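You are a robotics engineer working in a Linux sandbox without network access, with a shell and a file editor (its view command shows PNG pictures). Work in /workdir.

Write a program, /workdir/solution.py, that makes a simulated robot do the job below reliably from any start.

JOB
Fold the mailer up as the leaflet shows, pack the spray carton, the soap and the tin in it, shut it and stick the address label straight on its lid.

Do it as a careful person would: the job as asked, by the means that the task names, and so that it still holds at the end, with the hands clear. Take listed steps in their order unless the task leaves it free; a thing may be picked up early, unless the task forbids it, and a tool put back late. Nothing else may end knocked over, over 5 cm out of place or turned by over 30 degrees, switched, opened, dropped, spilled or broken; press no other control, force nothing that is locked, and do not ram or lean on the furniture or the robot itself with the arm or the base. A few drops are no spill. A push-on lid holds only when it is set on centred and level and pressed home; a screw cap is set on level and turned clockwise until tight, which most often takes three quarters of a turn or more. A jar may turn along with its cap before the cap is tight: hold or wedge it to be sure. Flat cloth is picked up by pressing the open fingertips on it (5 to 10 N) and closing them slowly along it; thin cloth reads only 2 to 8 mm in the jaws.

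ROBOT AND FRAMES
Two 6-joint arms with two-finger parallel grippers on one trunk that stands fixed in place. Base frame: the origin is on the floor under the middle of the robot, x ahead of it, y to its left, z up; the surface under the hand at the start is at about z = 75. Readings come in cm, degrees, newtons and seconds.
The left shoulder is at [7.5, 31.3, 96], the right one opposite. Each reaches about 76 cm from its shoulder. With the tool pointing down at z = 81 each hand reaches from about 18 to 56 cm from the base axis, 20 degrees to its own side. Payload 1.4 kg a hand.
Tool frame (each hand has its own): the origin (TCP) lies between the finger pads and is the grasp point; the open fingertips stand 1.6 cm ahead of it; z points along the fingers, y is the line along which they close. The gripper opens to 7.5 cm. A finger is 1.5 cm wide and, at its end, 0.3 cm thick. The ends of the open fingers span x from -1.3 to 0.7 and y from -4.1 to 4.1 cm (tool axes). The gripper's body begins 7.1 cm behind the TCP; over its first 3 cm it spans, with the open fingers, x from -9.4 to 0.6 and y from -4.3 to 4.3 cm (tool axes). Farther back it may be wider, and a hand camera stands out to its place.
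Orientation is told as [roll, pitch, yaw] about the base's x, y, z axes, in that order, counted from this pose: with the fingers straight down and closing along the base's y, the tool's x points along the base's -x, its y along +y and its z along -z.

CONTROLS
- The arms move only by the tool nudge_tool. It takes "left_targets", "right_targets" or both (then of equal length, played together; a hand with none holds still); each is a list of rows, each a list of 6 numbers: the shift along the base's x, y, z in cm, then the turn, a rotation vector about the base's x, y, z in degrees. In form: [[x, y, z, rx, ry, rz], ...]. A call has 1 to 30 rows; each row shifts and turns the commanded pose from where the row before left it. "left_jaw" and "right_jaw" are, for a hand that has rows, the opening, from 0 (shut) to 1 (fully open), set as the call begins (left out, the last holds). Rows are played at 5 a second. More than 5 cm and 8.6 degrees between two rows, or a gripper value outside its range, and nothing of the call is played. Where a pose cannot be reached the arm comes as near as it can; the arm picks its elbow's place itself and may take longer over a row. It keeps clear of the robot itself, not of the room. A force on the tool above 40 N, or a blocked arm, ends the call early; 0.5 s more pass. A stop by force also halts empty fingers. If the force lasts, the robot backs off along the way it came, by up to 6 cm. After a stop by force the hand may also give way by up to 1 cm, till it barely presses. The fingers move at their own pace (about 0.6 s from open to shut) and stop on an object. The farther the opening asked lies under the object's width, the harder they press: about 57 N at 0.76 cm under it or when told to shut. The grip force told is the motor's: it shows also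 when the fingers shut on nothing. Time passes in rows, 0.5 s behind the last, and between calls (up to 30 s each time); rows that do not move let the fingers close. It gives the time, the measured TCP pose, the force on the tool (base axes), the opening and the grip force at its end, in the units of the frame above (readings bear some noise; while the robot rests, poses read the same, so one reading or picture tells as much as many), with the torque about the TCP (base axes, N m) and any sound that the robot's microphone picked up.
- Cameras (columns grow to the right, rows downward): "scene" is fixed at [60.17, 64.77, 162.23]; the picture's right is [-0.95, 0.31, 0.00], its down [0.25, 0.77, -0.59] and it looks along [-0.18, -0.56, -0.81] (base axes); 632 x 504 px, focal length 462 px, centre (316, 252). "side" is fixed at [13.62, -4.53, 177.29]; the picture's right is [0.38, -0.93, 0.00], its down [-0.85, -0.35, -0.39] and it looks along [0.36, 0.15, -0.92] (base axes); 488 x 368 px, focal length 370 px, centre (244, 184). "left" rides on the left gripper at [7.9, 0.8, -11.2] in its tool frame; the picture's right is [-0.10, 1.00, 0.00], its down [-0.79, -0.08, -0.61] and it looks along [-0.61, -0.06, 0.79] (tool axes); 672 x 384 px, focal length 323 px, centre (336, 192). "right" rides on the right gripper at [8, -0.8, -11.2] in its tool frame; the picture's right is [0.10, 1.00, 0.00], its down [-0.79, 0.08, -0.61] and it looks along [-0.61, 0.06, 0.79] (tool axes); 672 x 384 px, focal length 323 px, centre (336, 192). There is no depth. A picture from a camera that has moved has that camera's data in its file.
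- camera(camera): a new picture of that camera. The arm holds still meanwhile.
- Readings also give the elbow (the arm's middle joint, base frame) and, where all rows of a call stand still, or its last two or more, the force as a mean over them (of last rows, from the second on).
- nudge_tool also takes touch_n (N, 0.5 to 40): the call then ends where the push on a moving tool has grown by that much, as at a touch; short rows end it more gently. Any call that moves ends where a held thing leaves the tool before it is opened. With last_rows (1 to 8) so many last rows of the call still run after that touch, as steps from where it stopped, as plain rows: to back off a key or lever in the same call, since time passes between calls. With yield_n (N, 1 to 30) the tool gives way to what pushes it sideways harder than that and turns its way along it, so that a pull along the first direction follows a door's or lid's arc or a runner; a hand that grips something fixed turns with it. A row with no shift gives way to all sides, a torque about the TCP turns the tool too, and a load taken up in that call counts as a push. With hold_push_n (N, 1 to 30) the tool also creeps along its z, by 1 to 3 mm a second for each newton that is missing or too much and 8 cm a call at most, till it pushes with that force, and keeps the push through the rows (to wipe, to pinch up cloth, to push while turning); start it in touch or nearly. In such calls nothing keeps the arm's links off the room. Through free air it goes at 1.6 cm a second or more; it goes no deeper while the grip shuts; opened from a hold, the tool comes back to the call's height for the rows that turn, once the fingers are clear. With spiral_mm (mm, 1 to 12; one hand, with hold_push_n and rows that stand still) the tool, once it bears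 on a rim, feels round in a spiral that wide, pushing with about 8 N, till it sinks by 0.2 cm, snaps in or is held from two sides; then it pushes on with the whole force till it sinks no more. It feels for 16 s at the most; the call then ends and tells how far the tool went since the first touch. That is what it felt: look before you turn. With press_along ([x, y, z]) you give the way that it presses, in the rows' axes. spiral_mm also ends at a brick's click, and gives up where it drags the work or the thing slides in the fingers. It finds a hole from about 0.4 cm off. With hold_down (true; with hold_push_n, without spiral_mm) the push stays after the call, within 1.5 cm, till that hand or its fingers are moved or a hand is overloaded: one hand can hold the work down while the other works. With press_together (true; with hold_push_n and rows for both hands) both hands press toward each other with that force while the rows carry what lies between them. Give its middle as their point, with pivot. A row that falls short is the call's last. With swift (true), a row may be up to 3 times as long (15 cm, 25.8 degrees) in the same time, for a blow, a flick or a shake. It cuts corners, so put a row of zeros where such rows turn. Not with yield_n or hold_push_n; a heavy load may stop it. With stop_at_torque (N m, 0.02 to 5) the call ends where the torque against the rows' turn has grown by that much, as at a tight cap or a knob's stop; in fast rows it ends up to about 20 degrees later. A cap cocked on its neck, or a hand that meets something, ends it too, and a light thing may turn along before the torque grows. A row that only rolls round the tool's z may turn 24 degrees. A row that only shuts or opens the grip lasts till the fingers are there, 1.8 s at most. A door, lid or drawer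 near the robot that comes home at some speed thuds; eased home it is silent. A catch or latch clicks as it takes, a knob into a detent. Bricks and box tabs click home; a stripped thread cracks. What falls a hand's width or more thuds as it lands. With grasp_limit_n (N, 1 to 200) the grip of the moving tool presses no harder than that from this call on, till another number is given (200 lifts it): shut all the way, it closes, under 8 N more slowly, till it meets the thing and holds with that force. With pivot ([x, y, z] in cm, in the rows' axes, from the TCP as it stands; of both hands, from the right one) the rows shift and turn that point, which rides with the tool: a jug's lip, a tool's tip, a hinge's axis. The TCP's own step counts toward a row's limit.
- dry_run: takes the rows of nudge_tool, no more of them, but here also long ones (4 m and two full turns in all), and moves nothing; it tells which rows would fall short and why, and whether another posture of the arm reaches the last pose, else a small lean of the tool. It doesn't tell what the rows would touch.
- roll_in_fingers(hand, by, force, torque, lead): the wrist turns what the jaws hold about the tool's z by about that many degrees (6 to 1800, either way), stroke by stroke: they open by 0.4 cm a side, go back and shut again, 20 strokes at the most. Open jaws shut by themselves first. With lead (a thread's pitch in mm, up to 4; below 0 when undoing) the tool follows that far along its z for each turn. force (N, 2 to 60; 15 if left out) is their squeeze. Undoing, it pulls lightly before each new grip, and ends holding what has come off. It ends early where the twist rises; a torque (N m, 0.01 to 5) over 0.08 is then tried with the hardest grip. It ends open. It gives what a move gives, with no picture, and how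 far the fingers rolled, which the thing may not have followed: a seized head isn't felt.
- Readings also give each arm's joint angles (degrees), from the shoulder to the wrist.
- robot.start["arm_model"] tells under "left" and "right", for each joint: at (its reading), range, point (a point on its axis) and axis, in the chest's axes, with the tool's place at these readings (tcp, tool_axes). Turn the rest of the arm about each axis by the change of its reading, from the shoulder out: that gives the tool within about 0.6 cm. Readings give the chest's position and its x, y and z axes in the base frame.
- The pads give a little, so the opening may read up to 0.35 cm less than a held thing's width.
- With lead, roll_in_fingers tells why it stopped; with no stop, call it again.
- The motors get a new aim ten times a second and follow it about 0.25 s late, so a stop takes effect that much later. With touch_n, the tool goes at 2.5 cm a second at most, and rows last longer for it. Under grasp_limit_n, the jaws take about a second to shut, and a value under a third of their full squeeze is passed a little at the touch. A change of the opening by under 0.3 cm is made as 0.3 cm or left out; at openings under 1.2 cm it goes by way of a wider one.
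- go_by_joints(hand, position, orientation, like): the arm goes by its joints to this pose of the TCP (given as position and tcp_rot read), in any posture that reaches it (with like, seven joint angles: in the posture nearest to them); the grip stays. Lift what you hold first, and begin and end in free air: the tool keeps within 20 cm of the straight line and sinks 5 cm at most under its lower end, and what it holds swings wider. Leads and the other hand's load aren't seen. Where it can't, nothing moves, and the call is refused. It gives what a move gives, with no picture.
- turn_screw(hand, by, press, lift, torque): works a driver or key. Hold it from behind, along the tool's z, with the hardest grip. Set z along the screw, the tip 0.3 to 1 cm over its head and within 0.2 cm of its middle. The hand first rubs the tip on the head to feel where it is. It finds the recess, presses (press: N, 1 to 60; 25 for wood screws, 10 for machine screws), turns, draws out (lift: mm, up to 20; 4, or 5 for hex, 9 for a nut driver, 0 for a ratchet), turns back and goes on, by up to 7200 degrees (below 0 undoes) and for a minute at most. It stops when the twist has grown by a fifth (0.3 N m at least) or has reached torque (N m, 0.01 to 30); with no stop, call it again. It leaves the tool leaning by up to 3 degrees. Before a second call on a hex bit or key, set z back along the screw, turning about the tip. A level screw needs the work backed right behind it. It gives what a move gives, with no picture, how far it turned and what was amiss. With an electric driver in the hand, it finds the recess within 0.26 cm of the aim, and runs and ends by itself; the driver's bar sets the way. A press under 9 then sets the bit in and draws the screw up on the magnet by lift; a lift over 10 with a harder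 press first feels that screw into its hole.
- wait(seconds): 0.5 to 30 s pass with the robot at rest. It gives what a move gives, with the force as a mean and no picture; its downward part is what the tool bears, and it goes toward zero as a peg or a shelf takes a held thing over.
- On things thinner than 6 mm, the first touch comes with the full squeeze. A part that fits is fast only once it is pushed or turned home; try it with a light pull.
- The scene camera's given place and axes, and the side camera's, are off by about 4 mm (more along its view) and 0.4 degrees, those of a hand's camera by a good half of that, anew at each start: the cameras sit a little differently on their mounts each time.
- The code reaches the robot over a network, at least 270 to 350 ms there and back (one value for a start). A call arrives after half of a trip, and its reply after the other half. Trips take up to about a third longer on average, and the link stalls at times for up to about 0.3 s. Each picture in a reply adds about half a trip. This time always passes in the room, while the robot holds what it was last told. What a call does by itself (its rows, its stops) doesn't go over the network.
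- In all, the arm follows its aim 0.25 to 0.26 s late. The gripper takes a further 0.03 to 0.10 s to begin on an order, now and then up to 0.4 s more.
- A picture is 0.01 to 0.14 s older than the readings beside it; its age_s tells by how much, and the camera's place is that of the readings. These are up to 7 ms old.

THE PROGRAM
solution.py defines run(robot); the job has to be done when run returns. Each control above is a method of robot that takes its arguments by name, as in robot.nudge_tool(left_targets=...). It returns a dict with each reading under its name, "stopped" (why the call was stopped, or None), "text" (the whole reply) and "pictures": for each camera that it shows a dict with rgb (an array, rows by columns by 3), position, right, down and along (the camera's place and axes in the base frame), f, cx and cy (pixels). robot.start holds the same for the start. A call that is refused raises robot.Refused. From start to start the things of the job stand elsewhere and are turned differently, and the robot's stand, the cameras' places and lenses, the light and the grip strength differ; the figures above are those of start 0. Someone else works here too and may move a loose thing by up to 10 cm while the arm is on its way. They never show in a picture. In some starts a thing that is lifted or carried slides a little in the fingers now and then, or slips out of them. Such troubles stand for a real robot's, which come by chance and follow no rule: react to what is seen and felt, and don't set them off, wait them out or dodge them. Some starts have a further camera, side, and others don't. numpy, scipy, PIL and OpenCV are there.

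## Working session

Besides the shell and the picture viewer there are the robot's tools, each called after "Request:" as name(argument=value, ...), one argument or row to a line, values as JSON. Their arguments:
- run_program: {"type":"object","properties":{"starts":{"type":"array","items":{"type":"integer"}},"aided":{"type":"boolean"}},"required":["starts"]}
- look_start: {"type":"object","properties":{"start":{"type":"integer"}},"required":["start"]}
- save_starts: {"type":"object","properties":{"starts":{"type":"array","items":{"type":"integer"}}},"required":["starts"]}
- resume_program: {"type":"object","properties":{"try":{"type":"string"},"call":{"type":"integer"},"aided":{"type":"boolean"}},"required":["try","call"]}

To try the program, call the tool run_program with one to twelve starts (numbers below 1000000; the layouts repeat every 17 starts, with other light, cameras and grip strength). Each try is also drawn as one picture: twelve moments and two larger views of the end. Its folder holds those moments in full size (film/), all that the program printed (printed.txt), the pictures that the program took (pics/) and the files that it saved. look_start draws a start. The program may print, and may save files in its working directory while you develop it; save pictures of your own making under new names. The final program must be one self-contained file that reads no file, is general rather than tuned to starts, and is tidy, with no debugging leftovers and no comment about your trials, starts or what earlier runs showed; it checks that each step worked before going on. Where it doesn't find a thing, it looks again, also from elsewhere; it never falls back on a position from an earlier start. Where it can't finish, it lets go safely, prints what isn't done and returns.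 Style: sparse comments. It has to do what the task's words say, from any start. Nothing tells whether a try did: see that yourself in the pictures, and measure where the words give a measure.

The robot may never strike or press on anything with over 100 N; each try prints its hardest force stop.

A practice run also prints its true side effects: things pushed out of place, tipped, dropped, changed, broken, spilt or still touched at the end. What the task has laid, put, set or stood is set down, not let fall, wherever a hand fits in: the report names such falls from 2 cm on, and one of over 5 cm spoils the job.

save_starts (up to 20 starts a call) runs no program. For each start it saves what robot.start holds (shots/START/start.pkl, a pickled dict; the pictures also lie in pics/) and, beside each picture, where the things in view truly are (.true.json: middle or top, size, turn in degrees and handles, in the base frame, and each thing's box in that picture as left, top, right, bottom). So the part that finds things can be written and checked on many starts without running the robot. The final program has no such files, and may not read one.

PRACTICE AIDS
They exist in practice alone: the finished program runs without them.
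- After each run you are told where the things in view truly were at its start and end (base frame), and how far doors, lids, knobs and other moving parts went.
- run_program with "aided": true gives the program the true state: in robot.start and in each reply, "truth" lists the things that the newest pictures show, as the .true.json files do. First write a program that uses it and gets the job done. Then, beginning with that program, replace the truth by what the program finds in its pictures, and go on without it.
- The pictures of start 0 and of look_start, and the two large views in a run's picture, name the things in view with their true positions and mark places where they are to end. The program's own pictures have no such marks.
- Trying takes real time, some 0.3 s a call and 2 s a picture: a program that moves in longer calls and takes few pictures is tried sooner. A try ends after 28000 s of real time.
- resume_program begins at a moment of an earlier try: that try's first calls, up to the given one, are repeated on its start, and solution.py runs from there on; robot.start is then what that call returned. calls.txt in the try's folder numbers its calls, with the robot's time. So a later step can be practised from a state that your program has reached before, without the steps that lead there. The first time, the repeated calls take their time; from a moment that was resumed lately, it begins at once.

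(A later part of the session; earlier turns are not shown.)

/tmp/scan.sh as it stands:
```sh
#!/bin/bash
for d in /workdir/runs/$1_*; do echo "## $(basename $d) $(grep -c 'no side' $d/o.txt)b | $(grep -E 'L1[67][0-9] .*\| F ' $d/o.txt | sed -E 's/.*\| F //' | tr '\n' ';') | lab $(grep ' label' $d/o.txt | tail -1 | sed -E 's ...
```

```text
truly, at the start (base frame, cm): mailer middle [37.9, 2.0, 75.1], turned -112.0 degrees; spray carton middle [50.5, 34.7, 75.9], turned 80.0 degrees; mailer inside top [38.3, 1.8, 75.3], turned -112.0 degrees; soap middle [38.9, -32.3, 75.8], turned 63.0 degrees; tin middle [60.3, 27.9, 75.8], turned -60.0 degrees; address label middle [54.1, -31.6, 82.5], turned -74.0 degrees; mailer left front ear middle [34.1, 16.5, 75.1], turned to -0.0 degrees (shut 90.0, open 0.0); mailer front wall middle [29.5, 5.4, 75.1], turned to 0.0 degrees (shut 90.0, open 0.0); mailer left outer wall middle [42.9, 14.3, 75.1], turned to -0.0 degrees (shut 90.0, open 0.0); mailer right front ear middle [25.2, -5.8, 75.1], turned to -0.0 degrees (shut 90.0, open 0.0); mailer left wall top middle [44.3, 17.8, 75.1], turned to 0.0 degrees (shut 90.0, open 0.0); mailer right outer wall middle [33.0, -10.4, 75.1], turned to -0.0 degrees (shut 90.0, open 0.0); mailer right wall top middle [31.6, -13.9, 75.1], turned to 0.0 degrees (shut 90.0, open 0.0); mailer right inner wall middle [30.2, -17.3, 75.1], turned to 0.0 degrees (shut 90.0, open 0.0); mailer left inner wall middle [45.7, 21.3, 75.1], turned to 0.0 degrees (shut 90.0, open 0.0); mailer right back ear middle [41.8, -12.5, 75.1], turned to 0.0 degrees (shut 90.0, open 0.0)
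truly, at the end (base frame, cm): mailer middle [41.0, 0.6, 75.1], turned -89.0 degrees; spray carton middle [43.3, 3.5, 76.2], turned 91.0 degrees; mailer inside top [41.4, 0.6, 75.3], turned -89.0 degrees; soap middle [40.8, -5.4, 76.1], turned 1.0 degrees; tin middle [39.2, 3.5, 76.1], turned -57.0 degrees; address label middle [41.5, -1.2, 82.0], turned -89.0 degrees; mailer right wall top middle [41.2, -8.9, 82.1], turned to 88.0 degrees (shut 90.0, open 0.0); mailer left wall top middle [40.9, 10.2, 82.1], turned to 87.7 degrees (shut 90.0, open 0.0); mailer right front ear middle [38.0, -8.9, 78.5], turned to 89.5 degrees (shut 90.0, open 0.0); mailer left front ear middle [37.7, 10.1, 78.5], turned to 89.6 degrees (shut 90.0, open 0.0); mailer right outer wall middle [41.2, -9.2, 78.6], turned to 89.6 degrees (shut 90.0, open 0.0); mailer left outer wall middle [40.9, 10.5, 78.6], turned to 89.6 degrees (shut 90.0, open 0.0); mailer right lid wing middle [41.3, -8.1, 79.3], turned to 89.2 degrees (shut 90.0, open 0.0); mailer right inner wall middle [41.2, -8.5, 78.7], turned to 91.4 degrees (shut 90.0, open 0.0); mailer left lid wing middle [41.1, 9.4, 79.3], turned to 89.2 degrees (shut 90.0, open 0.0); mailer left inner wall middle [40.9, 9.8, 78.7], turned to 91.7 degrees (shut 90.0, open 0.0)
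truly, parts that move: mailer left front ear turns from 90 (shut) to 0 (open) degrees: -0 at the start, -1.5 to 172 on the way, 89.6 at the end; mailer front wall turns from 90 (shut) to 0 (open) degrees: 0 at the start, 0 to 135.2 on the way, 89.4 at the end; mailer left outer wall turns from 90 (shut) to 0 (open) degrees: -0 at the start, -0.1 to 90.7 on the way, 89.6 at the end; mailer right front ear turns from 90 (shut) to 0 (open) degrees: -0 at the start, -1.6 to 172 on the way, 89.5 at the end; mailer left wall top turns from 90 (shut) to 0 (open) degrees: 0 at the start, 0 to 97.8 on the way, 87.7 at the end; mailer right outer wall turns from 90 (shut) to 0 (open) degrees: -0 at the start, -0 to 90.8 on the way, 89.6 at the end; mailer right wall top turns from 90 (shut) to 0 (open) degrees: 0 at the start, 0 to 95.7 on the way, 88 at the end; mailer right inner wall turns from 90 (shut) to 0 (open) degrees: 0 at the start, 0 to 110.8 on the way, 91.4 at the end

start 185: the program ran to its end; ended at 958 s after 532 calls; force stops 0; side effects: none; picture: runs/119_start185/film.png
truly, at the start (base frame, cm): mailer middle [40.2, -4.7, 75.1], turned -125.0 degrees; spray carton middle [35.8, 39.7, 75.9], turned 16.0 degrees; mailer inside top [40.6, -4.9, 75.3], turned -125.0 degrees; soap middle [38.8, -31.3, 75.8], turned -96.0 degrees; tin middle [61.6, 20.6, 75.8], turned -180.0 degrees; address label middle [63.5, -32.9, 82.5], turned -96.0 degrees; mailer right outer wall middle [32.7, -15.6, 75.1], turned to -0.0 degrees (shut 90.0, open 0.0); mailer right wall top middle [30.5, -18.7, 75.1], turned to 0.0 degrees (shut 90.0, open 0.0); mailer right front ear middle [26.0, -9.5, 75.1], turned to -0.0 degrees (shut 90.0, open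 0.0); mailer right inner wall middle [28.4, -21.8, 75.1], turned to 0.0 degrees (shut 90.0, open 0.0); mailer left front ear middle [39.7, 10.3, 75.1], turned to -0.0 degrees (shut 90.0, open 0.0); mailer right back ear middle [40.8, -19.7, 75.1], turned to 0.0 degrees (shut 90.0, open 0.0); mailer front wall middle [32.8, 0.5, 75.1], turned to 0.0 degrees (shut 90.0, open 0.0); mailer back wall middle [47.7, -9.9, 75.1], turned to -0.0 degrees (shut 90.0, open 0.0); mailer left outer wall middle [47.8, 6.2, 75.1], turned to -0.0 degrees (shut 90.0, open 0.0); mailer left wall top middle [50.0, 9.3, 75.1], turned to 0.0 degrees (shut 90.0, open 0.0)
truly, at the end (base frame, cm): mailer middle [41.1, 1.0, 75.1], turned -90.0 degrees; spray carton middle [43.7, 3.6, 76.2], turned -91.0 degrees; mailer inside top [41.5, 1.0, 75.3], turned -90.0 degrees; soap middle [40.7, -4.9, 76.1], turned 180.0 degrees; tin middle [39.5, 3.8, 76.1], turned -172.0 degrees; address label middle [40.9, -1.0, 82.0], turned -90.0 degrees; mailer right wall top middle [41.0, -8.5, 82.1], turned to 88.1 degrees (shut 90.0, open 0.0); mailer left wall top middle [41.1, 10.5, 82.1], turned to 88.2 degrees (shut 90.0, open 0.0); mailer right front ear middle [37.9, -8.5, 78.5], turned to 89.6 degrees (shut 90.0, open 0.0); mailer left front ear middle [37.9, 10.5, 78.5], turned to 89.5 degrees (shut 90.0, open 0.0); mailer right outer wall middle [41.0, -8.9, 78.6], turned to 89.6 degrees (shut 90.0, open 0.0); mailer left outer wall middle [41.1, 10.8, 78.6], turned to 89.6 degrees (shut 90.0, open 0.0); mailer right lid wing middle [41.2, -7.7, 79.3], turned to 90.7 degrees (shut 90.0, open 0.0); mailer right inner wall middle [41.0, -8.2, 78.7], turned to 91.3 degrees (shut 90.0, open 0.0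); mailer left lid wing middle [41.2, 9.7, 79.3], turned to 89.2 degrees (shut 90.0, open 0.0); mailer left inner wall middle [41.1, 10.1, 78.7], turned to 91.2 degrees (shut 90.0, open 0.0)
truly, parts that move: mailer right outer wall turns from 90 (shut) to 0 (open) degrees: -0 at the start, -0 to 90.4 on the way, 89.6 at the end; mailer right wall top turns from 90 (shut) to 0 (open) degrees: 0 at the start, 0 to 98.4 on the way, 88.1 at the end; mailer right front ear turns from 90 (shut) to 0 (open) degrees: -0 at the start, -1.6 to 172 on the way, 89.6 at the end; mailer right inner wall turns from 90 (shut) to 0 (open) degrees: 0 at the start, 0 to 108.1 on the way, 91.3 at the end; mailer left front ear turns from 90 (shut) to 0 (open) degrees: -0 at the start, -1.4 to 172 on the way, 89.5 at the end; mailer right back ear turns from 90 (shut) to 0 (open) degrees: 0 at the start, 0 to 172 on the way, 89.5 at the end; mailer front wall turns from 90 (shut) to 0 (open) degrees: 0 at the start, 0 to 135.1 on the way, 89.4 at the end; mailer back wall turns from 90 (shut) to 0 (open) degrees: -0 at the start, -0 to 92.4 on the way, 90.9 at the end

start 182: the program ran to its end; ended at 989 s after 587 calls; force stops 0; side effects: none; picture: runs/119_start182/film.png
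truly, at the start (base frame, cm): mailer middle [28.2, 0.6, 75.1], turned -75.0 degrees; spray carton middle [36.5, 25.9, 75.9], turned -23.0 degrees; mailer inside top [28.6, 0.7, 75.3], turned -75.0 degrees; soap middle [49.7, -15.4, 75.8], turned 119.0 degrees; tin middle [35.9, 42.2, 75.8], turned 61.0 degrees; address label middle [35.2, -30.3, 82.5], turned -102.0 degrees; mailer right outer wall middle [31.6, -12.3, 75.1], turned to -0.0 degrees (shut 90.0, open 0.0); mailer right wall top middle [32.6, -15.9, 75.1], turned to 0.0 degrees (shut 90.0, open 0.0); mailer right inner wall middle [33.5, -19.5, 75.1], turned to 0.0 degrees (shut 90.0, open 0.0); mailer right front ear middle [22.6, -13.3, 75.1], turned to -0.0 degrees (shut 90.0, open 0.0); mailer right back ear middle [39.9, -8.7, 75.1], turned to 0.0 degrees (shut 90.0, open 0.0); mailer left back ear middle [33.7, 14.5, 75.1], turned to 0.0 degrees (shut 90.0, open 0.0); mailer front wall middle [19.4, -1.8, 75.1], turned to 0.0 degrees (shut 90.0, open 0.0); mailer left inner wall middle [22.8, 20.7, 75.1], turned to 0.0 degrees (shut 90.0, open 0.0); mailer left wall top middle [23.8, 17.1, 75.1], turned to 0.0 degrees (shut 90.0, open 0.0); mailer back wall middle [37.0, 2.9, 75.1], turned to -0.0 degrees (shut 90.0, open 0.0)
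truly, at the end (base frame, cm): address label middle [39.5, -1.5, 82.0], turned -92.0 degrees; mailer left wall top middle [39.7, 10.0, 82.1], turned to 87.5 degrees (shut 90.0, open 0.0); mailer right wall top middle [39.5, -9.0, 82.1], turned to 88.4 degrees (shut 90.0, open 0.0); label feeder middle [39.4, -31.1, 78.7], turned -102.0 degrees; mailer left front ear middle [36.6, 10.0, 78.5], turned to 89.6 degrees (shut 90.0, open 0.0); mailer left outer wall middle [39.7, 10.3, 78.6], turned to 89.6 degrees (shut 90.0, open 0.0); mailer right outer wall middle [39.5, -9.4, 78.6], turned to 89.6 degrees (shut 90.0, open 0.0); mailer left lid wing middle [39.9, 9.2, 79.3], turned to 89.2 degrees (shut 90.0, open 0.0); mailer right lid wing middle [39.6, -8.3, 79.3], turned to 89.2 degrees (shut 90.0, open 0.0); mailer left inner wall middle [39.7, 9.6, 78.7], turned to 91.9 degrees (shut 90.0, open 0.0); mailer right inner wall middle [39.5, -8.7, 78.7], turned to 91.0 degrees (shut 90.0, open 0.0); mailer lid middle [39.6, 0.5, 81.8], turned to 91.4 degrees (shut 90.0, open 0.0); mailer front wall middle [33.9, 0.6, 78.6], turned to 89.3 degrees (shut 90.0, open 0.0); mailer tuck flap middle [34.2, 0.6, 78.5], turned to 88.2 degrees (shut 90.0, open 0.0); mailer back wall middle [45.2, 0.4, 78.6], turned to 91.0 degrees (shut 90.0, open 0.0); mailer leaflet middle [69.2, 4.0, 88.3], turned -91.0 degrees
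truly, parts that move: mailer right outer wall turns from 90 (shut) to 0 (open) degrees: -0 at the start, -0 to 90.7 on the way, 89.6 at the end; mailer right wall top turns from 90 (shut) to 0 (open) degrees: 0 at the start, 0 to 96.5 on the way, 88.4 at the end; mailer right inner wall turns from 90 (shut) to 0 (open) degrees: 0 at the start, 0 to 110.6 on the way, 91 at the end; mailer right front ear turns from 90 (shut) to 0 (open) degrees: -0 at the start, -1.7 to 172 on the way, 89.5 at the end; mailer right back ear turns from 90 (shut) to 0 (open) degrees: 0 at the start, -0.1 to 172 on the way, 89.5 at the end; mailer left back ear turns from 90 (shut) to 0 (open) degrees: 0 at the start, -0.1 to 172 on the way, 89.5 at the end; mailer front wall turns from 90 (shut) to 0 (open) degrees: 0 at the start, 0 to 135 on the way, 89.3 at the end; mailer left inner wall turns from 90 (shut) to 0 (open) degrees: 0 at the start, 0 to 109.7 on the way, 91.9 at the end

start 181: the program ran to its end; ended at 1042 s after 604 calls; force stops 0; side effects: none; picture: runs/119_start181/film.png
truly, at the start (base frame, cm): mailer middle [29.4, 13.3, 75.1], turned -113.0 degrees; spray carton middle [47.4, 42.4, 75.9], turned -138.0 degrees; mailer inside top [29.7, 13.1, 75.3], turned -113.0 degrees; soap middle [23.2, -21.0, 75.8], turned -171.0 degrees; tin middle [49.0, 27.4, 75.8], turned -150.0 degrees; address label middle [37.8, -31.2, 82.5], turned -90.0 degrees; mailer right back ear middle [32.8, -1.3, 75.1], turned to 0.0 degrees (shut 90.0, open 0.0); mailer right lid wing middle [41.4, -4.3, 75.1], turned to 0.0 degrees (shut 90.0, open 0.0); mailer right wall top middle [22.6, -2.4, 75.1], turned to 0.0 degrees (shut 90.0, open 0.0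); mailer right inner wall middle [21.1, -5.8, 75.1], turned to 0.0 degrees (shut 90.0, open 0.0); mailer right outer wall middle [24.1, 1.1, 75.1], turned to -0.0 degrees (shut 90.0, open 0.0); mailer back wall middle [37.7, 9.6, 75.1], turned to -0.0 degrees (shut 90.0, open 0.0); mailer lid middle [45.9, 6.1, 75.1], turned to -0.0 degrees (shut 90.0, open 0.0); mailer right front ear middle [16.4, 5.8, 75.1], turned to -0.0 degrees (shut 90.0, open 0.0); label feeder middle [42.1, -31.2, 78.7], turned -90.0 degrees; mailer tuck flap middle [53.8, 2.7, 75.1], turned to -0.0 degrees (shut 90.0, open 0.0)
truly, at the end (base frame, cm): address label middle [41.2, -0.6, 82.0], turned -92.0 degrees; mailer right wall top middle [41.0, -8.7, 82.1], turned to 88.6 degrees (shut 90.0, open 0.0); mailer left wall top middle [41.4, 10.4, 82.1], turned to 87.0 degrees (shut 90.0, open 0.0); label feeder middle [42.1, -31.2, 78.7], turned -90.0 degrees; mailer left front ear middle [38.2, 10.4, 78.5], turned to 89.6 degrees (shut 90.0, open 0.0); mailer right outer wall middle [41.0, -9.0, 78.6], turned to 89.6 degrees (shut 90.0, open 0.0); mailer right lid wing middle [41.2, -7.9, 79.3], turned to 89.2 degrees (shut 90.0, open 0.0); mailer right inner wall middle [41.0, -8.3, 78.7], turned to 90.8 degrees (shut 90.0, open 0.0); mailer left outer wall middle [41.4, 10.7, 78.6], turned to 89.6 degrees (shut 90.0, open 0.0); mailer left lid wing middle [41.5, 9.6, 79.3], turned to 89.2 degrees (shut 90.0, open 0.0); mailer left inner wall middle [41.4, 10.0, 78.7], turned to 92.4 degrees (shut 90.0, open 0.0); mailer lid middle [41.2, 0.8, 81.8], turned to 91.5 degrees (shut 90.0, open 0.0); mailer front wall middle [35.5, 1.0, 78.6], turned to 89.4 degrees (shut 90.0, open 0.0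); mailer tuck flap middle [35.8, 1.0, 78.5], turned to 88.1 degrees (shut 90.0, open 0.0); mailer back wall middle [46.8, 0.7, 78.6], turned to 90.9 degrees (shut 90.0, open 0.0); mailer leaflet middle [74.5, 4.0, 88.3], turned -90.0 degrees
truly, parts that move: mailer right back ear turns from 90 (shut) to 0 (open) degrees: 0 at the start, -0.1 to 172 on the way, 89.5 at the end; mailer right lid wing turns from 90 (shut) to 0 (open) degrees: 0 at the start, 0 to 163.3 on the way, 89.2 at the end; mailer right wall top turns from 90 (shut) to 0 (open) degrees: 0 at the start, 0 to 98.5 on the way, 88.6 at the end; mailer right inner wall turns from 90 (shut) to 0 (open) degrees: 0 at the start, 0 to 110.5 on the way, 90.8 at the end; mailer right outer wall turns from 90 (shut) to 0 (open) degrees: -0 at the start, -0.2 to 90.4 on the way, 89.6 at the end; mailer back wall turns from 90 (shut) to 0 (open) degrees: -0 at the start, -0 to 92.4 on the way, 90.9 at the end; mailer lid turns from 90 (shut) to 0 (open) degrees: -0 at the start, -33.8 to 91.5 on the way, 91.5 at the end; mailer right front ear turns from 90 (shut) to 0 (open) degrees: -0 at the start, -1.8 to 172 on the way, 89.5 at the end

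start 175: the program ran to its end; ended at 958 s after 526 calls; force stops 0; side effects: none; picture: runs/119_start175/film.png
truly, at the start (base frame, cm): mailer middle [28.8, 15.5, 75.1], turned -114.0 degrees; spray carton middle [38.8, 46.6, 75.9], turned -67.0 degrees; mailer inside top [29.2, 15.3, 75.3], turned -114.0 degrees; soap middle [27.2, -19.9, 75.8], turned -86.0 degrees; tin middle [48.7, 30.7, 75.8], turned 78.0 degrees; address label middle [35.7, -27.0, 82.5], turned -96.0 degrees; mailer left wall top middle [35.8, 31.0, 75.1], turned to 0.0 degrees (shut 90.0, open 0.0); mailer left inner wall middle [37.4, 34.4, 75.1], turned to 0.0 degrees (shut 90.0, open 0.0); mailer left outer wall middle [34.3, 27.6, 75.1], turned to -0.0 degrees (shut 90.0, open 0.0); mailer right inner wall middle [20.2, -3.5, 75.1], turned to 0.0 degrees (shut 90.0, open 0.0); mailer right wall top middle [21.7, -0.1, 75.1], turned to 0.0 degrees (shut 90.0, open 0.0); mailer right back ear middle [32.0, 0.8, 75.1], turned to 0.0 degrees (shut 90.0, open 0.0); mailer right outer wall middle [23.3, 3.3, 75.1], turned to -0.0 degrees (shut 90.0, open 0.0); mailer left front ear middle [25.6, 30.1, 75.1], turned to -0.0 degrees (shut 90.0, open 0.0); mailer left back ear middle [41.9, 22.7, 75.1], turned to 0.0 degrees (shut 90.0, open 0.0); mailer right lid wing middle [40.6, -2.2, 75.1], turned to 0.0 degrees (shut 90.0, open 0.0)
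truly, at the end (base frame, cm): mailer middle [41.4, 0.6, 75.1], turned -89.0 degrees; spray carton middle [43.6, 3.5, 76.2], turned -91.0 degrees; mailer inside top [41.8, 0.6, 75.3], turned -89.0 degrees; soap middle [41.6, -5.3, 76.1], turned -177.0 degrees; tin middle [39.5, 3.6, 76.1], turned 77.0 degrees; address label middle [41.2, -0.8, 82.1], turned -91.0 degrees; label feeder middle [40.0, -27.4, 78.7], turned -96.0 degrees; mailer right wall top middle [41.5, -8.9, 82.1], turned to 87.6 degrees (shut 90.0, open 0.0); mailer left wall top middle [41.2, 10.1, 82.1], turned to 88.0 degrees (shut 90.0, open 0.0); mailer right front ear middle [38.3, -8.9, 78.5], turned to 89.5 degrees (shut 90.0, open 0.0); mailer right outer wall middle [41.5, -9.3, 78.6], turned to 89.6 degrees (shut 90.0, open 0.0); mailer left front ear middle [38.1, 10.1, 78.5], turned to 89.6 degrees (shut 90.0, open 0.0); mailer right lid wing middle [41.6, -8.1, 79.3], turned to 89.2 degrees (shut 90.0, open 0.0); mailer left outer wall middle [41.2, 10.5, 78.6], turned to 89.6 degrees (shut 90.0, open 0.0); mailer right inner wall middle [41.5, -8.5, 78.7], turned to 91.8 degrees (shut 90.0, open 0.0); mailer left lid wing middle [41.4, 9.3, 79.3], turned to 89.2 degrees (shut 90.0, open 0.0)
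truly, parts that move: mailer left wall top turns from 90 (shut) to 0 (open) degrees: 0 at the start, 0 to 98.2 on the way, 88 at the end; mailer left inner wall turns from 90 (shut) to 0 (open) degrees: 0 at the start, 0 to 111.1 on the way, 91.4 at the end; mailer left outer wall turns from 90 (shut) to 0 (open) degrees: -0 at the start, -0 to 90.7 on the way, 89.6 at the end; mailer right inner wall turns from 90 (shut) to 0 (open) degrees: 0 at the start, 0 to 110.9 on the way, 91.8 at the end; mailer right wall top turns from 90 (shut) to 0 (open) degrees: 0 at the start, 0 to 94.9 on the way, 87.6 at the end; mailer right back ear turns from 90 (shut) to 0 (open) degrees: 0 at the start, -0.1 to 172 on the way, 89.5 at the end; mailer right outer wall turns from 90 (shut) to 0 (open) degrees: -0 at the start, -0.1 to 90.7 on the way, 89.6 at the end; mailer left front ear turns from 90 (shut) to 0 (open) degrees: -0 at the start, -2 to 172 on the way, 89.6 at the end

start 180: the program ran to its end; ended at 1104 s after 607 calls; force stops 0; side effects: none; picture: runs/119_start180/film.png
truly, at the start (base frame, cm): mailer middle [29.0, 2.5, 75.1], turned -112.0 degrees; spray carton middle [53.5, 31.6, 75.9], turned 167.0 degrees; mailer inside top [29.3, 2.4, 75.3], turned -112.0 degrees; soap middle [21.7, -29.3, 75.8], turned 73.0 degrees; tin middle [26.9, 31.8, 75.8], turned 62.0 degrees; address label middle [36.8, -28.7, 82.5], turned -71.0 degrees; mailer left outer wall middle [34.0, 14.8, 75.1], turned to -0.0 degrees (shut 90.0, open 0.0); mailer left front ear middle [25.2, 17.0, 75.1], turned to -0.0 degrees (shut 90.0, open 0.0); mailer left wall top middle [35.4, 18.3, 75.1], turned to 0.0 degrees (shut 90.0, open 0.0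); mailer left inner wall middle [36.8, 21.8, 75.1], turned to 0.0 degrees (shut 90.0, open 0.0); mailer left back ear middle [41.8, 10.2, 75.1], turned to 0.0 degrees (shut 90.0, open 0.0); mailer front wall middle [20.6, 6.0, 75.1], turned to 0.0 degrees (shut 90.0, open 0.0); mailer right outer wall middle [23.9, -9.8, 75.1], turned to -0.0 degrees (shut 90.0, open 0.0); mailer right wall top middle [22.5, -13.3, 75.1], turned to 0.0 degrees (shut 90.0, open 0.0); mailer right back ear middle [32.7, -12.0, 75.1], turned to 0.0 degrees (shut 90.0, open 0.0); mailer back wall middle [37.4, -0.9, 75.1], turned to -0.0 degrees (shut 90.0, open 0.0)
truly, at the end (base frame, cm): address label middle [40.5, -1.5, 82.0], turned -91.0 degrees; label feeder middle [40.8, -27.3, 78.7], turned -71.0 degrees; mailer right wall top middle [40.4, -9.2, 82.1], turned to 89.2 degrees (shut 90.0, open 0.0); mailer left wall top middle [40.6, 9.9, 82.1], turned to 87.4 degrees (shut 90.0, open 0.0); mailer right front ear middle [37.3, -9.1, 78.5], turned to 89.5 degrees (shut 90.0, open 0.0); mailer right outer wall middle [40.4, -9.5, 78.6], turned to 89.6 degrees (shut 90.0, open 0.0); mailer right lid wing middle [40.6, -8.4, 79.3], turned to 89.2 degrees (shut 90.0, open 0.0); mailer right inner wall middle [40.4, -8.8, 78.7], turned to 90.2 degrees (shut 90.0, open 0.0); mailer left outer wall middle [40.6, 10.2, 78.6], turned to 89.6 degrees (shut 90.0, open 0.0); mailer left lid wing middle [40.8, 9.1, 79.3], turned to 89.2 degrees (shut 90.0, open 0.0); mailer left inner wall middle [40.6, 9.5, 78.7], turned to 92.0 degrees (shut 90.0, open 0.0); mailer lid middle [40.6, 0.3, 81.8], turned to 91.5 degrees (shut 90.0, open 0.0); mailer front wall middle [34.8, 0.4, 78.6],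 turned to 89.4 degrees (shut 90.0, open 0.0); mailer tuck flap middle [35.1, 0.4, 78.5], turned to 88.2 degrees (shut 90.0, open 0.0); mailer back wall middle [46.1, 0.3, 78.6], turned to 91.0 degrees (shut 90.0, open 0.0); mailer leaflet middle [74.9, 14.1, 88.3], turned -89.0 degrees
truly, parts that move: mailer left outer wall turns from 90 (shut) to 0 (open) degrees: -0 at the start, -0 to 90.4 on the way, 89.6 at the end; mailer left front ear turns from 90 (shut) to 0 (open) degrees: -0 at the start, -2.2 to 172 on the way, 89.6 at the end; mailer left wall top turns from 90 (shut) to 0 (open) degrees: 0 at the start, 0 to 97.8 on the way, 87.4 at the end; mailer left inner wall turns from 90 (shut) to 0 (open) degrees: 0 at the start, 0 to 107.8 on the way, 92 at the end; mailer left back ear turns from 90 (shut) to 0 (open) degrees: 0 at the start, -0.1 to 172 on the way, 89.5 at the end; mailer front wall turns from 90 (shut) to 0 (open) degrees: 0 at the start, 0 to 135.6 on the way, 89.4 at the end; mailer right outer wall turns from 90 (shut) to 0 (open) degrees: -0 at the start, -0 to 90.4 on the way, 89.6 at the end; mailer right wall top turns from 90 (shut) to 0 (open) degrees: 0 at the start, 0 to 98.8 on the way, 89.2 at the end

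start 186: the program ran to its end; ended at 1066 s after 596 calls; force stops 0; side effects: none; picture: runs/119_start186/film.png
truly, at the start (base frame, cm): mailer middle [36.9, 9.1, 75.1], turned -91.0 degrees; spray carton middle [30.1, 49.3, 75.9], turned 126.0 degrees; mailer inside top [37.3, 9.0, 75.3], turned -91.0 degrees; soap middle [45.5, -19.0, 75.8], turned -72.0 degrees; tin middle [46.0, 37.8, 75.8], turned 163.0 degrees; address label middle [56.8, -15.0, 82.5], turned -106.0 degrees; mailer right front ear middle [27.9, -2.9, 75.1], turned to -0.0 degrees (shut 90.0, open 0.0); mailer left wall top middle [37.1, 26.1, 75.1], turned to 0.0 degrees (shut 90.0, open 0.0); mailer left inner wall middle [37.1, 29.9, 75.1], turned to 0.0 degrees (shut 90.0, open 0.0); mailer left outer wall middle [37.0, 22.4, 75.1], turned to -0.0 degrees (shut 90.0, open 0.0); mailer right outer wall middle [36.8, -4.2, 75.1], turned to -0.0 degrees (shut 90.0, open 0.0); mailer right wall top middle [36.8, -8.0, 75.1], turned to 0.0 degrees (shut 90.0, open 0.0); mailer left front ear middle [28.1, 21.1, 75.1], turned to -0.0 degrees (shut 90.0, open 0.0); mailer right inner wall middle [36.7, -11.8, 75.1], turned to 0.0 degrees (shut 90.0, open 0.0); mailer left back ear middle [46.0, 21.0, 75.1], turned to 0.0 degrees (shut 90.0, open 0.0); mailer front wall middle [27.9, 9.1, 75.1], turned to 0.0 degrees (shut 90.0, open 0.0)
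truly, at the end (base frame, cm): address label middle [40.7, -1.2, 82.0], turned -90.0 degrees; mailer right wall top middle [40.7, -8.7, 82.1], turned to 85.9 degrees (shut 90.0, open 0.0); mailer left wall top middle [40.7, 10.4, 82.1], turned to 86.6 degrees (shut 90.0, open 0.0); mailer right front ear middle [37.5, -8.7, 78.5], turned to 89.5 degrees (shut 90.0, open 0.0); mailer left front ear middle [37.5, 10.4, 78.5], turned to 89.6 degrees (shut 90.0, open 0.0); mailer right outer wall middle [40.7, -9.0, 78.6], turned to 89.6 degrees (shut 90.0, open 0.0); mailer right lid wing middle [40.8, -7.9, 79.3], turned to 89.2 degrees (shut 90.0, open 0.0); mailer left outer wall middle [40.7, 10.7, 78.6], turned to 89.6 degrees (shut 90.0, open 0.0); mailer right inner wall middle [40.7, -8.3, 78.7], turned to 93.5 degrees (shut 90.0, open 0.0); mailer left lid wing middle [40.9, 9.6, 79.3], turned to 89.2 degrees (shut 90.0, open 0.0); mailer left inner wall middle [40.7, 10.0, 78.7], turned to 92.8 degrees (shut 90.0, open 0.0); mailer lid middle [40.7, 0.8, 81.8], turned to 91.4 degrees (shut 90.0, open 0.0); mailer front wall middle [35.0, 0.9, 78.6], turned to 89.3 degrees (shut 90.0, open 0.0); mailer tuck flap middle [35.3, 0.9, 78.5], turned to 88.2 degrees (shut 90.0, open 0.0); mailer back wall middle [46.3, 0.8, 78.6], turned to 91.0 degrees (shut 90.0, open 0.0); label feeder middle [60.9, -16.2, 78.7], turned -106.0 degrees
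truly, parts that move: mailer right front ear turns from 90 (shut) to 0 (open) degrees: -0 at the start, -1.9 to 172 on the way, 89.5 at the end; mailer left wall top turns from 90 (shut) to 0 (open) degrees: 0 at the start, 0 to 97.9 on the way, 86.6 at the end; mailer left inner wall turns from 90 (shut) to 0 (open) degrees: 0 at the start, 0 to 109.8 on the way, 92.8 at the end; mailer left outer wall turns from 90 (shut) to 0 (open) degrees: -0 at the start, -0 to 90.7 on the way, 89.6 at the end; mailer right outer wall turns from 90 (shut) to 0 (open) degrees: -0 at the start, -0 to 90.7 on the way, 89.6 at the end; mailer right wall top turns from 90 (shut) to 0 (open) degrees: 0 at the start, 0 to 90 on the way, 85.9 at the end; mailer left front ear turns from 90 (shut) to 0 (open) degrees: -0 at the start, -1.9 to 172 on the way, 89.6 at the end; mailer right inner wall turns from 90 (shut) to 0 (open) degrees: 0 at the start, 0 to 113.4 on the way, 93.5 at the end

start 179: the program ran to its end; ended at 1032 s after 576 calls; force stops 0; side effects: none; picture: runs/119_start179/film.png
truly, at the start (base frame, cm): mailer middle [29.5, 7.9, 75.1], turned -80.0 degrees; spray carton middle [58.8, 37.4, 75.9], turned 84.0 degrees; mailer inside top [29.9, 8.0, 75.3], turned -80.0 degrees; soap middle [49.3, -11.7, 75.8], turned -1.0 degrees; tin middle [39.8, 35.5, 75.8], turned -80.0 degrees; address label middle [39.6, -25.0, 82.5], turned -122.0 degrees; mailer right front ear middle [22.7, -5.4, 75.1], turned to -0.0 degrees (shut 90.0, open 0.0); mailer right outer wall middle [31.8, -5.2, 75.1], turned to -0.0 degrees (shut 90.0, open 0.0); mailer right wall top middle [32.4, -8.9, 75.1], turned to 0.0 degrees (shut 90.0, open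 0.0); mailer right inner wall middle [33.0, -12.6, 75.1], turned to 0.0 degrees (shut 90.0, open 0.0); mailer left wall top middle [26.7, 24.8, 75.1], turned to 0.0 degrees (shut 90.0, open 0.0); mailer left outer wall middle [27.3, 21.1, 75.1], turned to -0.0 degrees (shut 90.0, open 0.0); mailer left inner wall middle [26.1, 28.5, 75.1], turned to 0.0 degrees (shut 90.0, open 0.0); mailer left back ear middle [36.4, 21.3, 75.1], turned to 0.0 degrees (shut 90.0, open 0.0); mailer front wall middle [20.6, 6.4, 75.1], turned to 0.0 degrees (shut 90.0, open 0.0); mailer right back ear middle [40.4, -2.4, 75.1], turned to 0.0 degrees (shut 90.0, open 0.0)
truly, at the end (base frame, cm): address label middle [41.0, -0.9, 82.0], turned -91.0 degrees; mailer left wall top middle [41.0, 10.5, 82.1], turned to 88.8 degrees (shut 90.0, open 0.0); mailer right wall top middle [40.9, -8.6, 82.1], turned to 89.6 degrees (shut 90.0, open 0.0); label feeder middle [43.2, -27.2, 78.7], turned -122.0 degrees; mailer left front ear middle [37.9, 10.5, 78.5], turned to 89.6 degrees (shut 90.0, open 0.0); mailer right front ear middle [37.7, -8.5, 78.5], turned to 89.5 degrees (shut 90.0, open 0.0); mailer left outer wall middle [41.0, 10.8, 78.6], turned to 89.6 degrees (shut 90.0, open 0.0); mailer right outer wall middle [40.9, -8.9, 78.6], turned to 89.6 degrees (shut 90.0, open 0.0); mailer left lid wing middle [41.2, 9.7, 79.3], turned to 89.2 degrees (shut 90.0, open 0.0); mailer right lid wing middle [41.0, -7.8, 79.3], turned to 89.2 degrees (shut 90.0, open 0.0); mailer left inner wall middle [41.0, 10.1, 78.7], turned to 90.6 degrees (shut 90.0, open 0.0); mailer right inner wall middle [40.9, -8.2, 78.7], turned to 89.8 degrees (shut 90.0, open 0.0); mailer lid middle [41.0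, 1.0, 81.8], turned to 91.4 degrees (shut 90.0, open 0.0); mailer front wall middle [35.3, 1.0, 78.6], turned to 89.4 degrees (shut 90.0, open 0.0); mailer tuck flap middle [35.6, 1.0, 78.5], turned to 88.2 degrees (shut 90.0, open 0.0); mailer back wall middle [46.5, 0.9, 78.6], turned to 91.0 degrees (shut 90.0, open 0.0)
truly, parts that move: mailer right front ear turns from 90 (shut) to 0 (open) degrees: -0 at the start, -2.7 to 172 on the way, 89.5 at the end; mailer right outer wall turns from 90 (shut) to 0 (open) degrees: -0 at the start, -0 to 90.4 on the way, 89.6 at the end; mailer right wall top turns from 90 (shut) to 0 (open) degrees: 0 at the start, 0 to 98.8 on the way, 89.6 at the end; mailer right inner wall turns from 90 (shut) to 0 (open) degrees: 0 at the start, 0 to 110.2 on the way, 89.8 at the end; mailer left wall top turns from 90 (shut) to 0 (open) degrees: 0 at the start, 0 to 98.1 on the way, 88.8 at the end; mailer left outer wall turns from 90 (shut) to 0 (open) degrees: -0 at the start, -0.1 to 90.5 on the way, 89.6 at the end; mailer left inner wall turns from 90 (shut) to 0 (open) degrees: 0 at the start, 0 to 108.4 on the way, 90.6 at the end; mailer left back ear turns from 90 (shut) to 0 (open) degrees: 0 at the start, 0 to 172 on the way, 89.5 at the end

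start 171: the program ran to its end; ended at 1024 s after 540 calls; force stops 0; side effects: none; picture: runs/119_start171/film.png
truly, at the start (base frame, cm): mailer middle [45.6, -1.1, 75.1], turned -65.0 degrees; spray carton middle [42.2, 31.2, 75.9], turned 37.0 degrees; mailer inside top [46.0, -1.0, 75.3], turned -65.0 degrees; soap middle [38.9, -32.6, 75.8], turned -35.0 degrees; tin middle [64.2, 30.2, 75.8], turned 52.0 degrees; address label middle [53.0, -43.1, 82.5], turned -59.0 degrees; mailer left inner wall middle [36.9, 17.7, 75.1], turned to 0.0 degrees (shut 90.0, open 0.0); mailer left wall top middle [38.4, 14.4, 75.1], turned to 0.0 degrees (shut 90.0, open 0.0); mailer left front ear middle [32.4, 6.0, 75.1], turned to -0.0 degrees (shut 90.0, open 0.0); mailer left outer wall middle [40.0, 10.9, 75.1], turned to -0.0 degrees (shut 90.0, open 0.0); mailer left back ear middle [48.7, 13.5, 75.1], turned to 0.0 degrees (shut 90.0, open 0.0); mailer front wall middle [37.4, -5.0, 75.1], turned to 0.0 degrees (shut 90.0, open 0.0); mailer back wall middle [53.9, 2.7, 75.1], turned to -0.0 degrees (shut 90.0, open 0.0); mailer left lid wing middle [57.2, 16.7, 75.1], turned to 0.0 degrees (shut 90.0, open 0.0); label feeder middle [56.7, -40.9, 78.7], turned -59.0 degrees; mailer right front ear middle [42.5, -15.8, 75.1], turned to -0.0 degrees (shut 90.0, open 0.0)
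truly, at the end (base frame, cm): mailer middle [40.9, 1.3, 75.1], turned -91.0 degrees; mailer inside top [41.3, 1.3, 75.3], turned -91.0 degrees; soap middle [40.7, -4.5, 76.1], turned -1.0 degrees; tin middle [39.4, 4.1, 76.1], turned 51.0 degrees; address label middle [40.8, -0.4, 82.0], turned -92.0 degrees; mailer right wall top middle [40.8, -8.2, 82.1], turned to 87.7 degrees (shut 90.0, open 0.0); mailer left wall top middle [41.0, 10.8, 82.1], turned to 87.7 degrees (shut 90.0, open 0.0); mailer right front ear middle [37.7, -8.2, 78.5], turned to 89.5 degrees (shut 90.0, open 0.0); mailer left front ear middle [37.8, 10.8, 78.5], turned to 89.6 degrees (shut 90.0, open 0.0); mailer right outer wall middle [40.8, -8.6, 78.6], turned to 89.6 degrees (shut 90.0, open 0.0); mailer left outer wall middle [41.0, 11.1, 78.6], turned to 89.6 degrees (shut 90.0, open 0.0); mailer right lid wing middle [41.0, -7.4, 79.3], turned to 89.2 degrees (shut 90.0, open 0.0); mailer left lid wing middle [41.2, 10.0, 79.3], turned to 89.2 degrees (shut 90.0, open 0.0); mailer right inner wall middle [40.8, -7.8, 78.7], turned to 91.7 degrees (shut 90.0, open 0.0); mailer left inner wall middle [41.0, 10.4, 78.7], turned to 91.6 degrees (shut 90.0, open 0.0); mailer right back ear middle [43.9, -8.2, 78.4], turned to 89.5 degrees (shut 90.0, open 0.0)
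truly, parts that move: mailer left inner wall turns from 90 (shut) to 0 (open) degrees: 0 at the start, 0 to 107.1 on the way, 91.6 at the end; mailer left wall top turns from 90 (shut) to 0 (open) degrees: 0 at the start, 0 to 97.8 on the way, 87.7 at the end; mailer left front ear turns from 90 (shut) to 0 (open) degrees: -0 at the start, -0 to 172 on the way, 89.6 at the end; mailer left outer wall turns from 90 (shut) to 0 (open) degrees: -0 at the start, -0 to 90.7 on the way, 89.6 at the end; mailer left back ear turns from 90 (shut) to 0 (open) degrees: 0 at the start, 0 to 172 on the way, 89.5 at the end; mailer front wall turns from 90 (shut) to 0 (open) degrees: 0 at the start, 0 to 133.5 on the way, 89.4 at the end; mailer back wall turns from 90 (shut) to 0 (open) degrees: -0 at the start, -0 to 92.4 on the way, 90.9 at the end; mailer left lid wing turns from 90 (shut) to 0 (open) degrees: 0 at the start, -3.4 to 164 on the way, 89.2 at the end
```

```bash
/tmp/scan.sh 119
```

```text
## 119_start171 1b | 93.2/92.5 B 86.9/88.1;93.0/92.5 B 80.5/80.8;87.6/87.3 B 84.6/84.9; | lab (([-0.1, -1.7, 7. ]), -1.0)
survey:19 clear_t:18 drag:19 raise_f:28 raise_f:28 crease_:33 fold_fr:70 bar_wal:61 roll_wa:11 seat_wa:8 unbar:10 roll_wa:11 seat_wa:11 leave_w:8 pack:24 pack:17 pack:17 place_b:15 fold_wi:42 crease_:25 shut:22 take_la:20 stick_l:23 
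## 119_start175 1b | 90.3/90.0 B 87.6/88.2;89.1/88.8 B 85.4/85.5; | lab (([-0.2, -1.4, 7.1]), -2.0)
survey:19 clear_t:18 drag:19 raise_f:28 raise_f:28 crease_:33 fold_fr:70 bar_wal:47 roll_wa:11 seat_wa:8 unbar:10 roll_wa:11 seat_wa:11 leave_w:8 pack:25 pack:17 pack:17 place_b:15 fold_wi:42 crease_:25 shut:22 take_la:20 stick_l:22 
## 119_start176 1b | 88.5/88.1 B 89.7/90.6;86.8/86.3 B 87.4/87.9; | lab 
== EXC call 349 Failed('the tabs did not click home') ['seat_wall:217'] | back=81 rfear=90 rinn=114 rtop=66 @41.6,17.9,0
survey:19 clear_t:27 drag:12 raise_f:28 raise_f:28 crease_:33 fold_fr:70 bar_wal:48 roll_wa:11 seat_wa:73 
## 119_start177 0b | 88.0/87.6 B 89.7/90.3;86.6/85.9 B 87.7/88.1; | lab (([-0.1, -2.1, 7.2]), -2.0)
survey:20 clear_t:31 drag:14 raise_f:31 raise_f:31 crease_:35 fold_fr:78 bar_wal:51 roll_wa:11 seat_wa:8 unbar:12 roll_wa:11 seat_wa:11 leave_w:9 pack:18 pack:26 pack:18 place_b:17 fold_wi:47 crease_:27 shut:24 take_la:24 stick_l:24 
## 119_start179 0b | 88.2/87.9 B 89.4/90.4;87.0/86.6 B 87.9/88.6; | lab (([ 0. , -1.9, 7. ]), -1.0)
survey:20 clear_t:27 drag:27 raise_f:31 raise_f:31 crease_:35 fold_fr:78 bar_wal:51 roll_wa:11 seat_wa:8 unbar:12 roll_wa:11 seat_wa:11 leave_w:9 pack:19 pack:18 pack:18 place_b:17 fold_wi:47 crease_:27 shut:24 take_la:19 stick_l:25 
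## 119_start180 0b | 86.4/86.1 B 89.1/89.9;88.3/87.9 B 87.0/87.8; | lab (([ 0. , -1.8, 7. ]), 0.0)
survey:20 clear_t:43 drag:22 raise_f:31 raise_f:31 crease_:35 fold_fr:78 bar_wal:53 roll_wa:11 seat_wa:8 unbar:12 roll_wa:11 seat_wa:11 leave_w:9 pack:18 pack:26 pack:26 place_b:17 fold_wi:47 crease_:27 shut:24 take_la:23 stick_l:24 
## 119_start181 0b | 87.3/86.8 B 88.8/89.9; | lab (([ 0. , -1.4, 7. ]), -1.0)
survey:20 clear_t:45 drag:22 raise_f:31 raise_f:31 crease_:35 fold_fr:78 bar_wal:46 roll_wa:11 seat_wa:8 unbar:12 roll_wa:11 seat_wa:16 leave_w:9 pack:23 pack:26 pack:18 place_b:17 fold_wi:47 crease_:27 shut:24 take_la:23 stick_l:24 
## 119_start182 0b | 92.7/92.3 B 86.4/86.3;91.1/90.7 B 83.4/83.1;89.0/88.6 B 85.4/85.2; | lab (([-0.1, -2. , 7. ]), -1.0)
survey:20 clear_t:27 drag:27 raise_f:31 raise_f:31 crease_:35 fold_fr:78 bar_wal:62 roll_wa:11 seat_wa:8 unbar:12 roll_wa:11 seat_wa:8 leave_w:9 pack:18 pack:18 pack:18 place_b:17 fold_wi:47 crease_:27 shut:24 take_la:23 stick_l:25 
## 119_start183 0b | 93.1/92.5 B 86.3/87.2;93.1/92.5 B 81.1/81.4;87.3/87.1 B 85.5/85.5; | lab (([-0. , -2.5, 7. ]), 0.0)
 !! 202 ['stopped in row 2 (left hand): the force on the tool passed its limit at 40 N (the readings are from after the stop)
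 !! 403 ['stopped in row 6 (right hand): the held thing left the tool
 !! 588 ['stopped in row 2 (left hand): the force on the tool passed its limit at 40 N (the readings are from after the stop)
survey:20 clear_t:27 drag:27 raise_f:31 raise_f:31 crease_:35 fold_fr:78 bar_wal:67 roll_wa:11 seat_wa:8 unbar:12 roll_wa:11 seat_wa:8 leave_w:9 pack:19 pack:32 pack:18 place_b:17 fold_wi:47 crease_:27 shut:24 take_la:23 stick_l:25 
## 119_start184 1b | 93.1/92.5 B 86.2/86.8;92.8/92.2 B 82.2/82.3;86.8/86.4 B 85.1/85.1; | lab (([ 0.5, -1.8, 7. ]), 0.0)
survey:19 clear_t:9 drag:19 raise_f:28 raise_f:28 crease_:33 fold_fr:70 bar_wal:59 roll_wa:11 seat_wa:8 unbar:10 roll_wa:11 seat_wa:11 leave_w:8 pack:18 pack:17 pack:17 place_b:15 fold_wi:42 crease_:25 shut:22 take_la:17 stick_l:22 
## 119_start185 1b | 93.3/92.5 B 87.9/89.2;91.5/90.9 B 83.2/83.3;90.6/87.9 B 85.3/86.3;86.3/85.7 B 87.9/88.5; | lab (([-0.2, -2. , 7. ]), 0.0)
survey:19 clear_t:9 drag:23 raise_f:28 raise_f:28 crease_:33 fold_fr:70 bar_wal:69 roll_wa:11 seat_wa:8 unbar:10 roll_wa:11 seat_wa:11 leave_w:8 pack:17 pack:17 pack:17 place_b:15 fold_wi:42 crease_:25 shut:22 take_la:17 stick_l:22 
## 119_start186 0b | 92.4/91.7 B 84.9/85.8;91.3/90.6 B 83.3/83.7;90.3/89.7 B 84.2/84.6; | lab (([ 0. , -2.1, 7. ]), 0.0)
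 !! 339 ["left hand out of reach, approached as far as the arm can: row 1 (row 1: the arm can't take that pose from this posture; short by 0.0 cm and 3.0 degrees)"]
survey:20 clear_t:18 drag:14 raise_f:31 raise_f:31 crease_:35 fold_fr:78 bar_wal:59 roll_wa:11 seat_wa:16 unbar:12 roll_wa:11 seat_wa:27 leave_w:9 pack:30 pack:18 pack:18 place_b:17 fold_wi:47 crease_:27 shut:24 take_la:19 stick_l:24 
```

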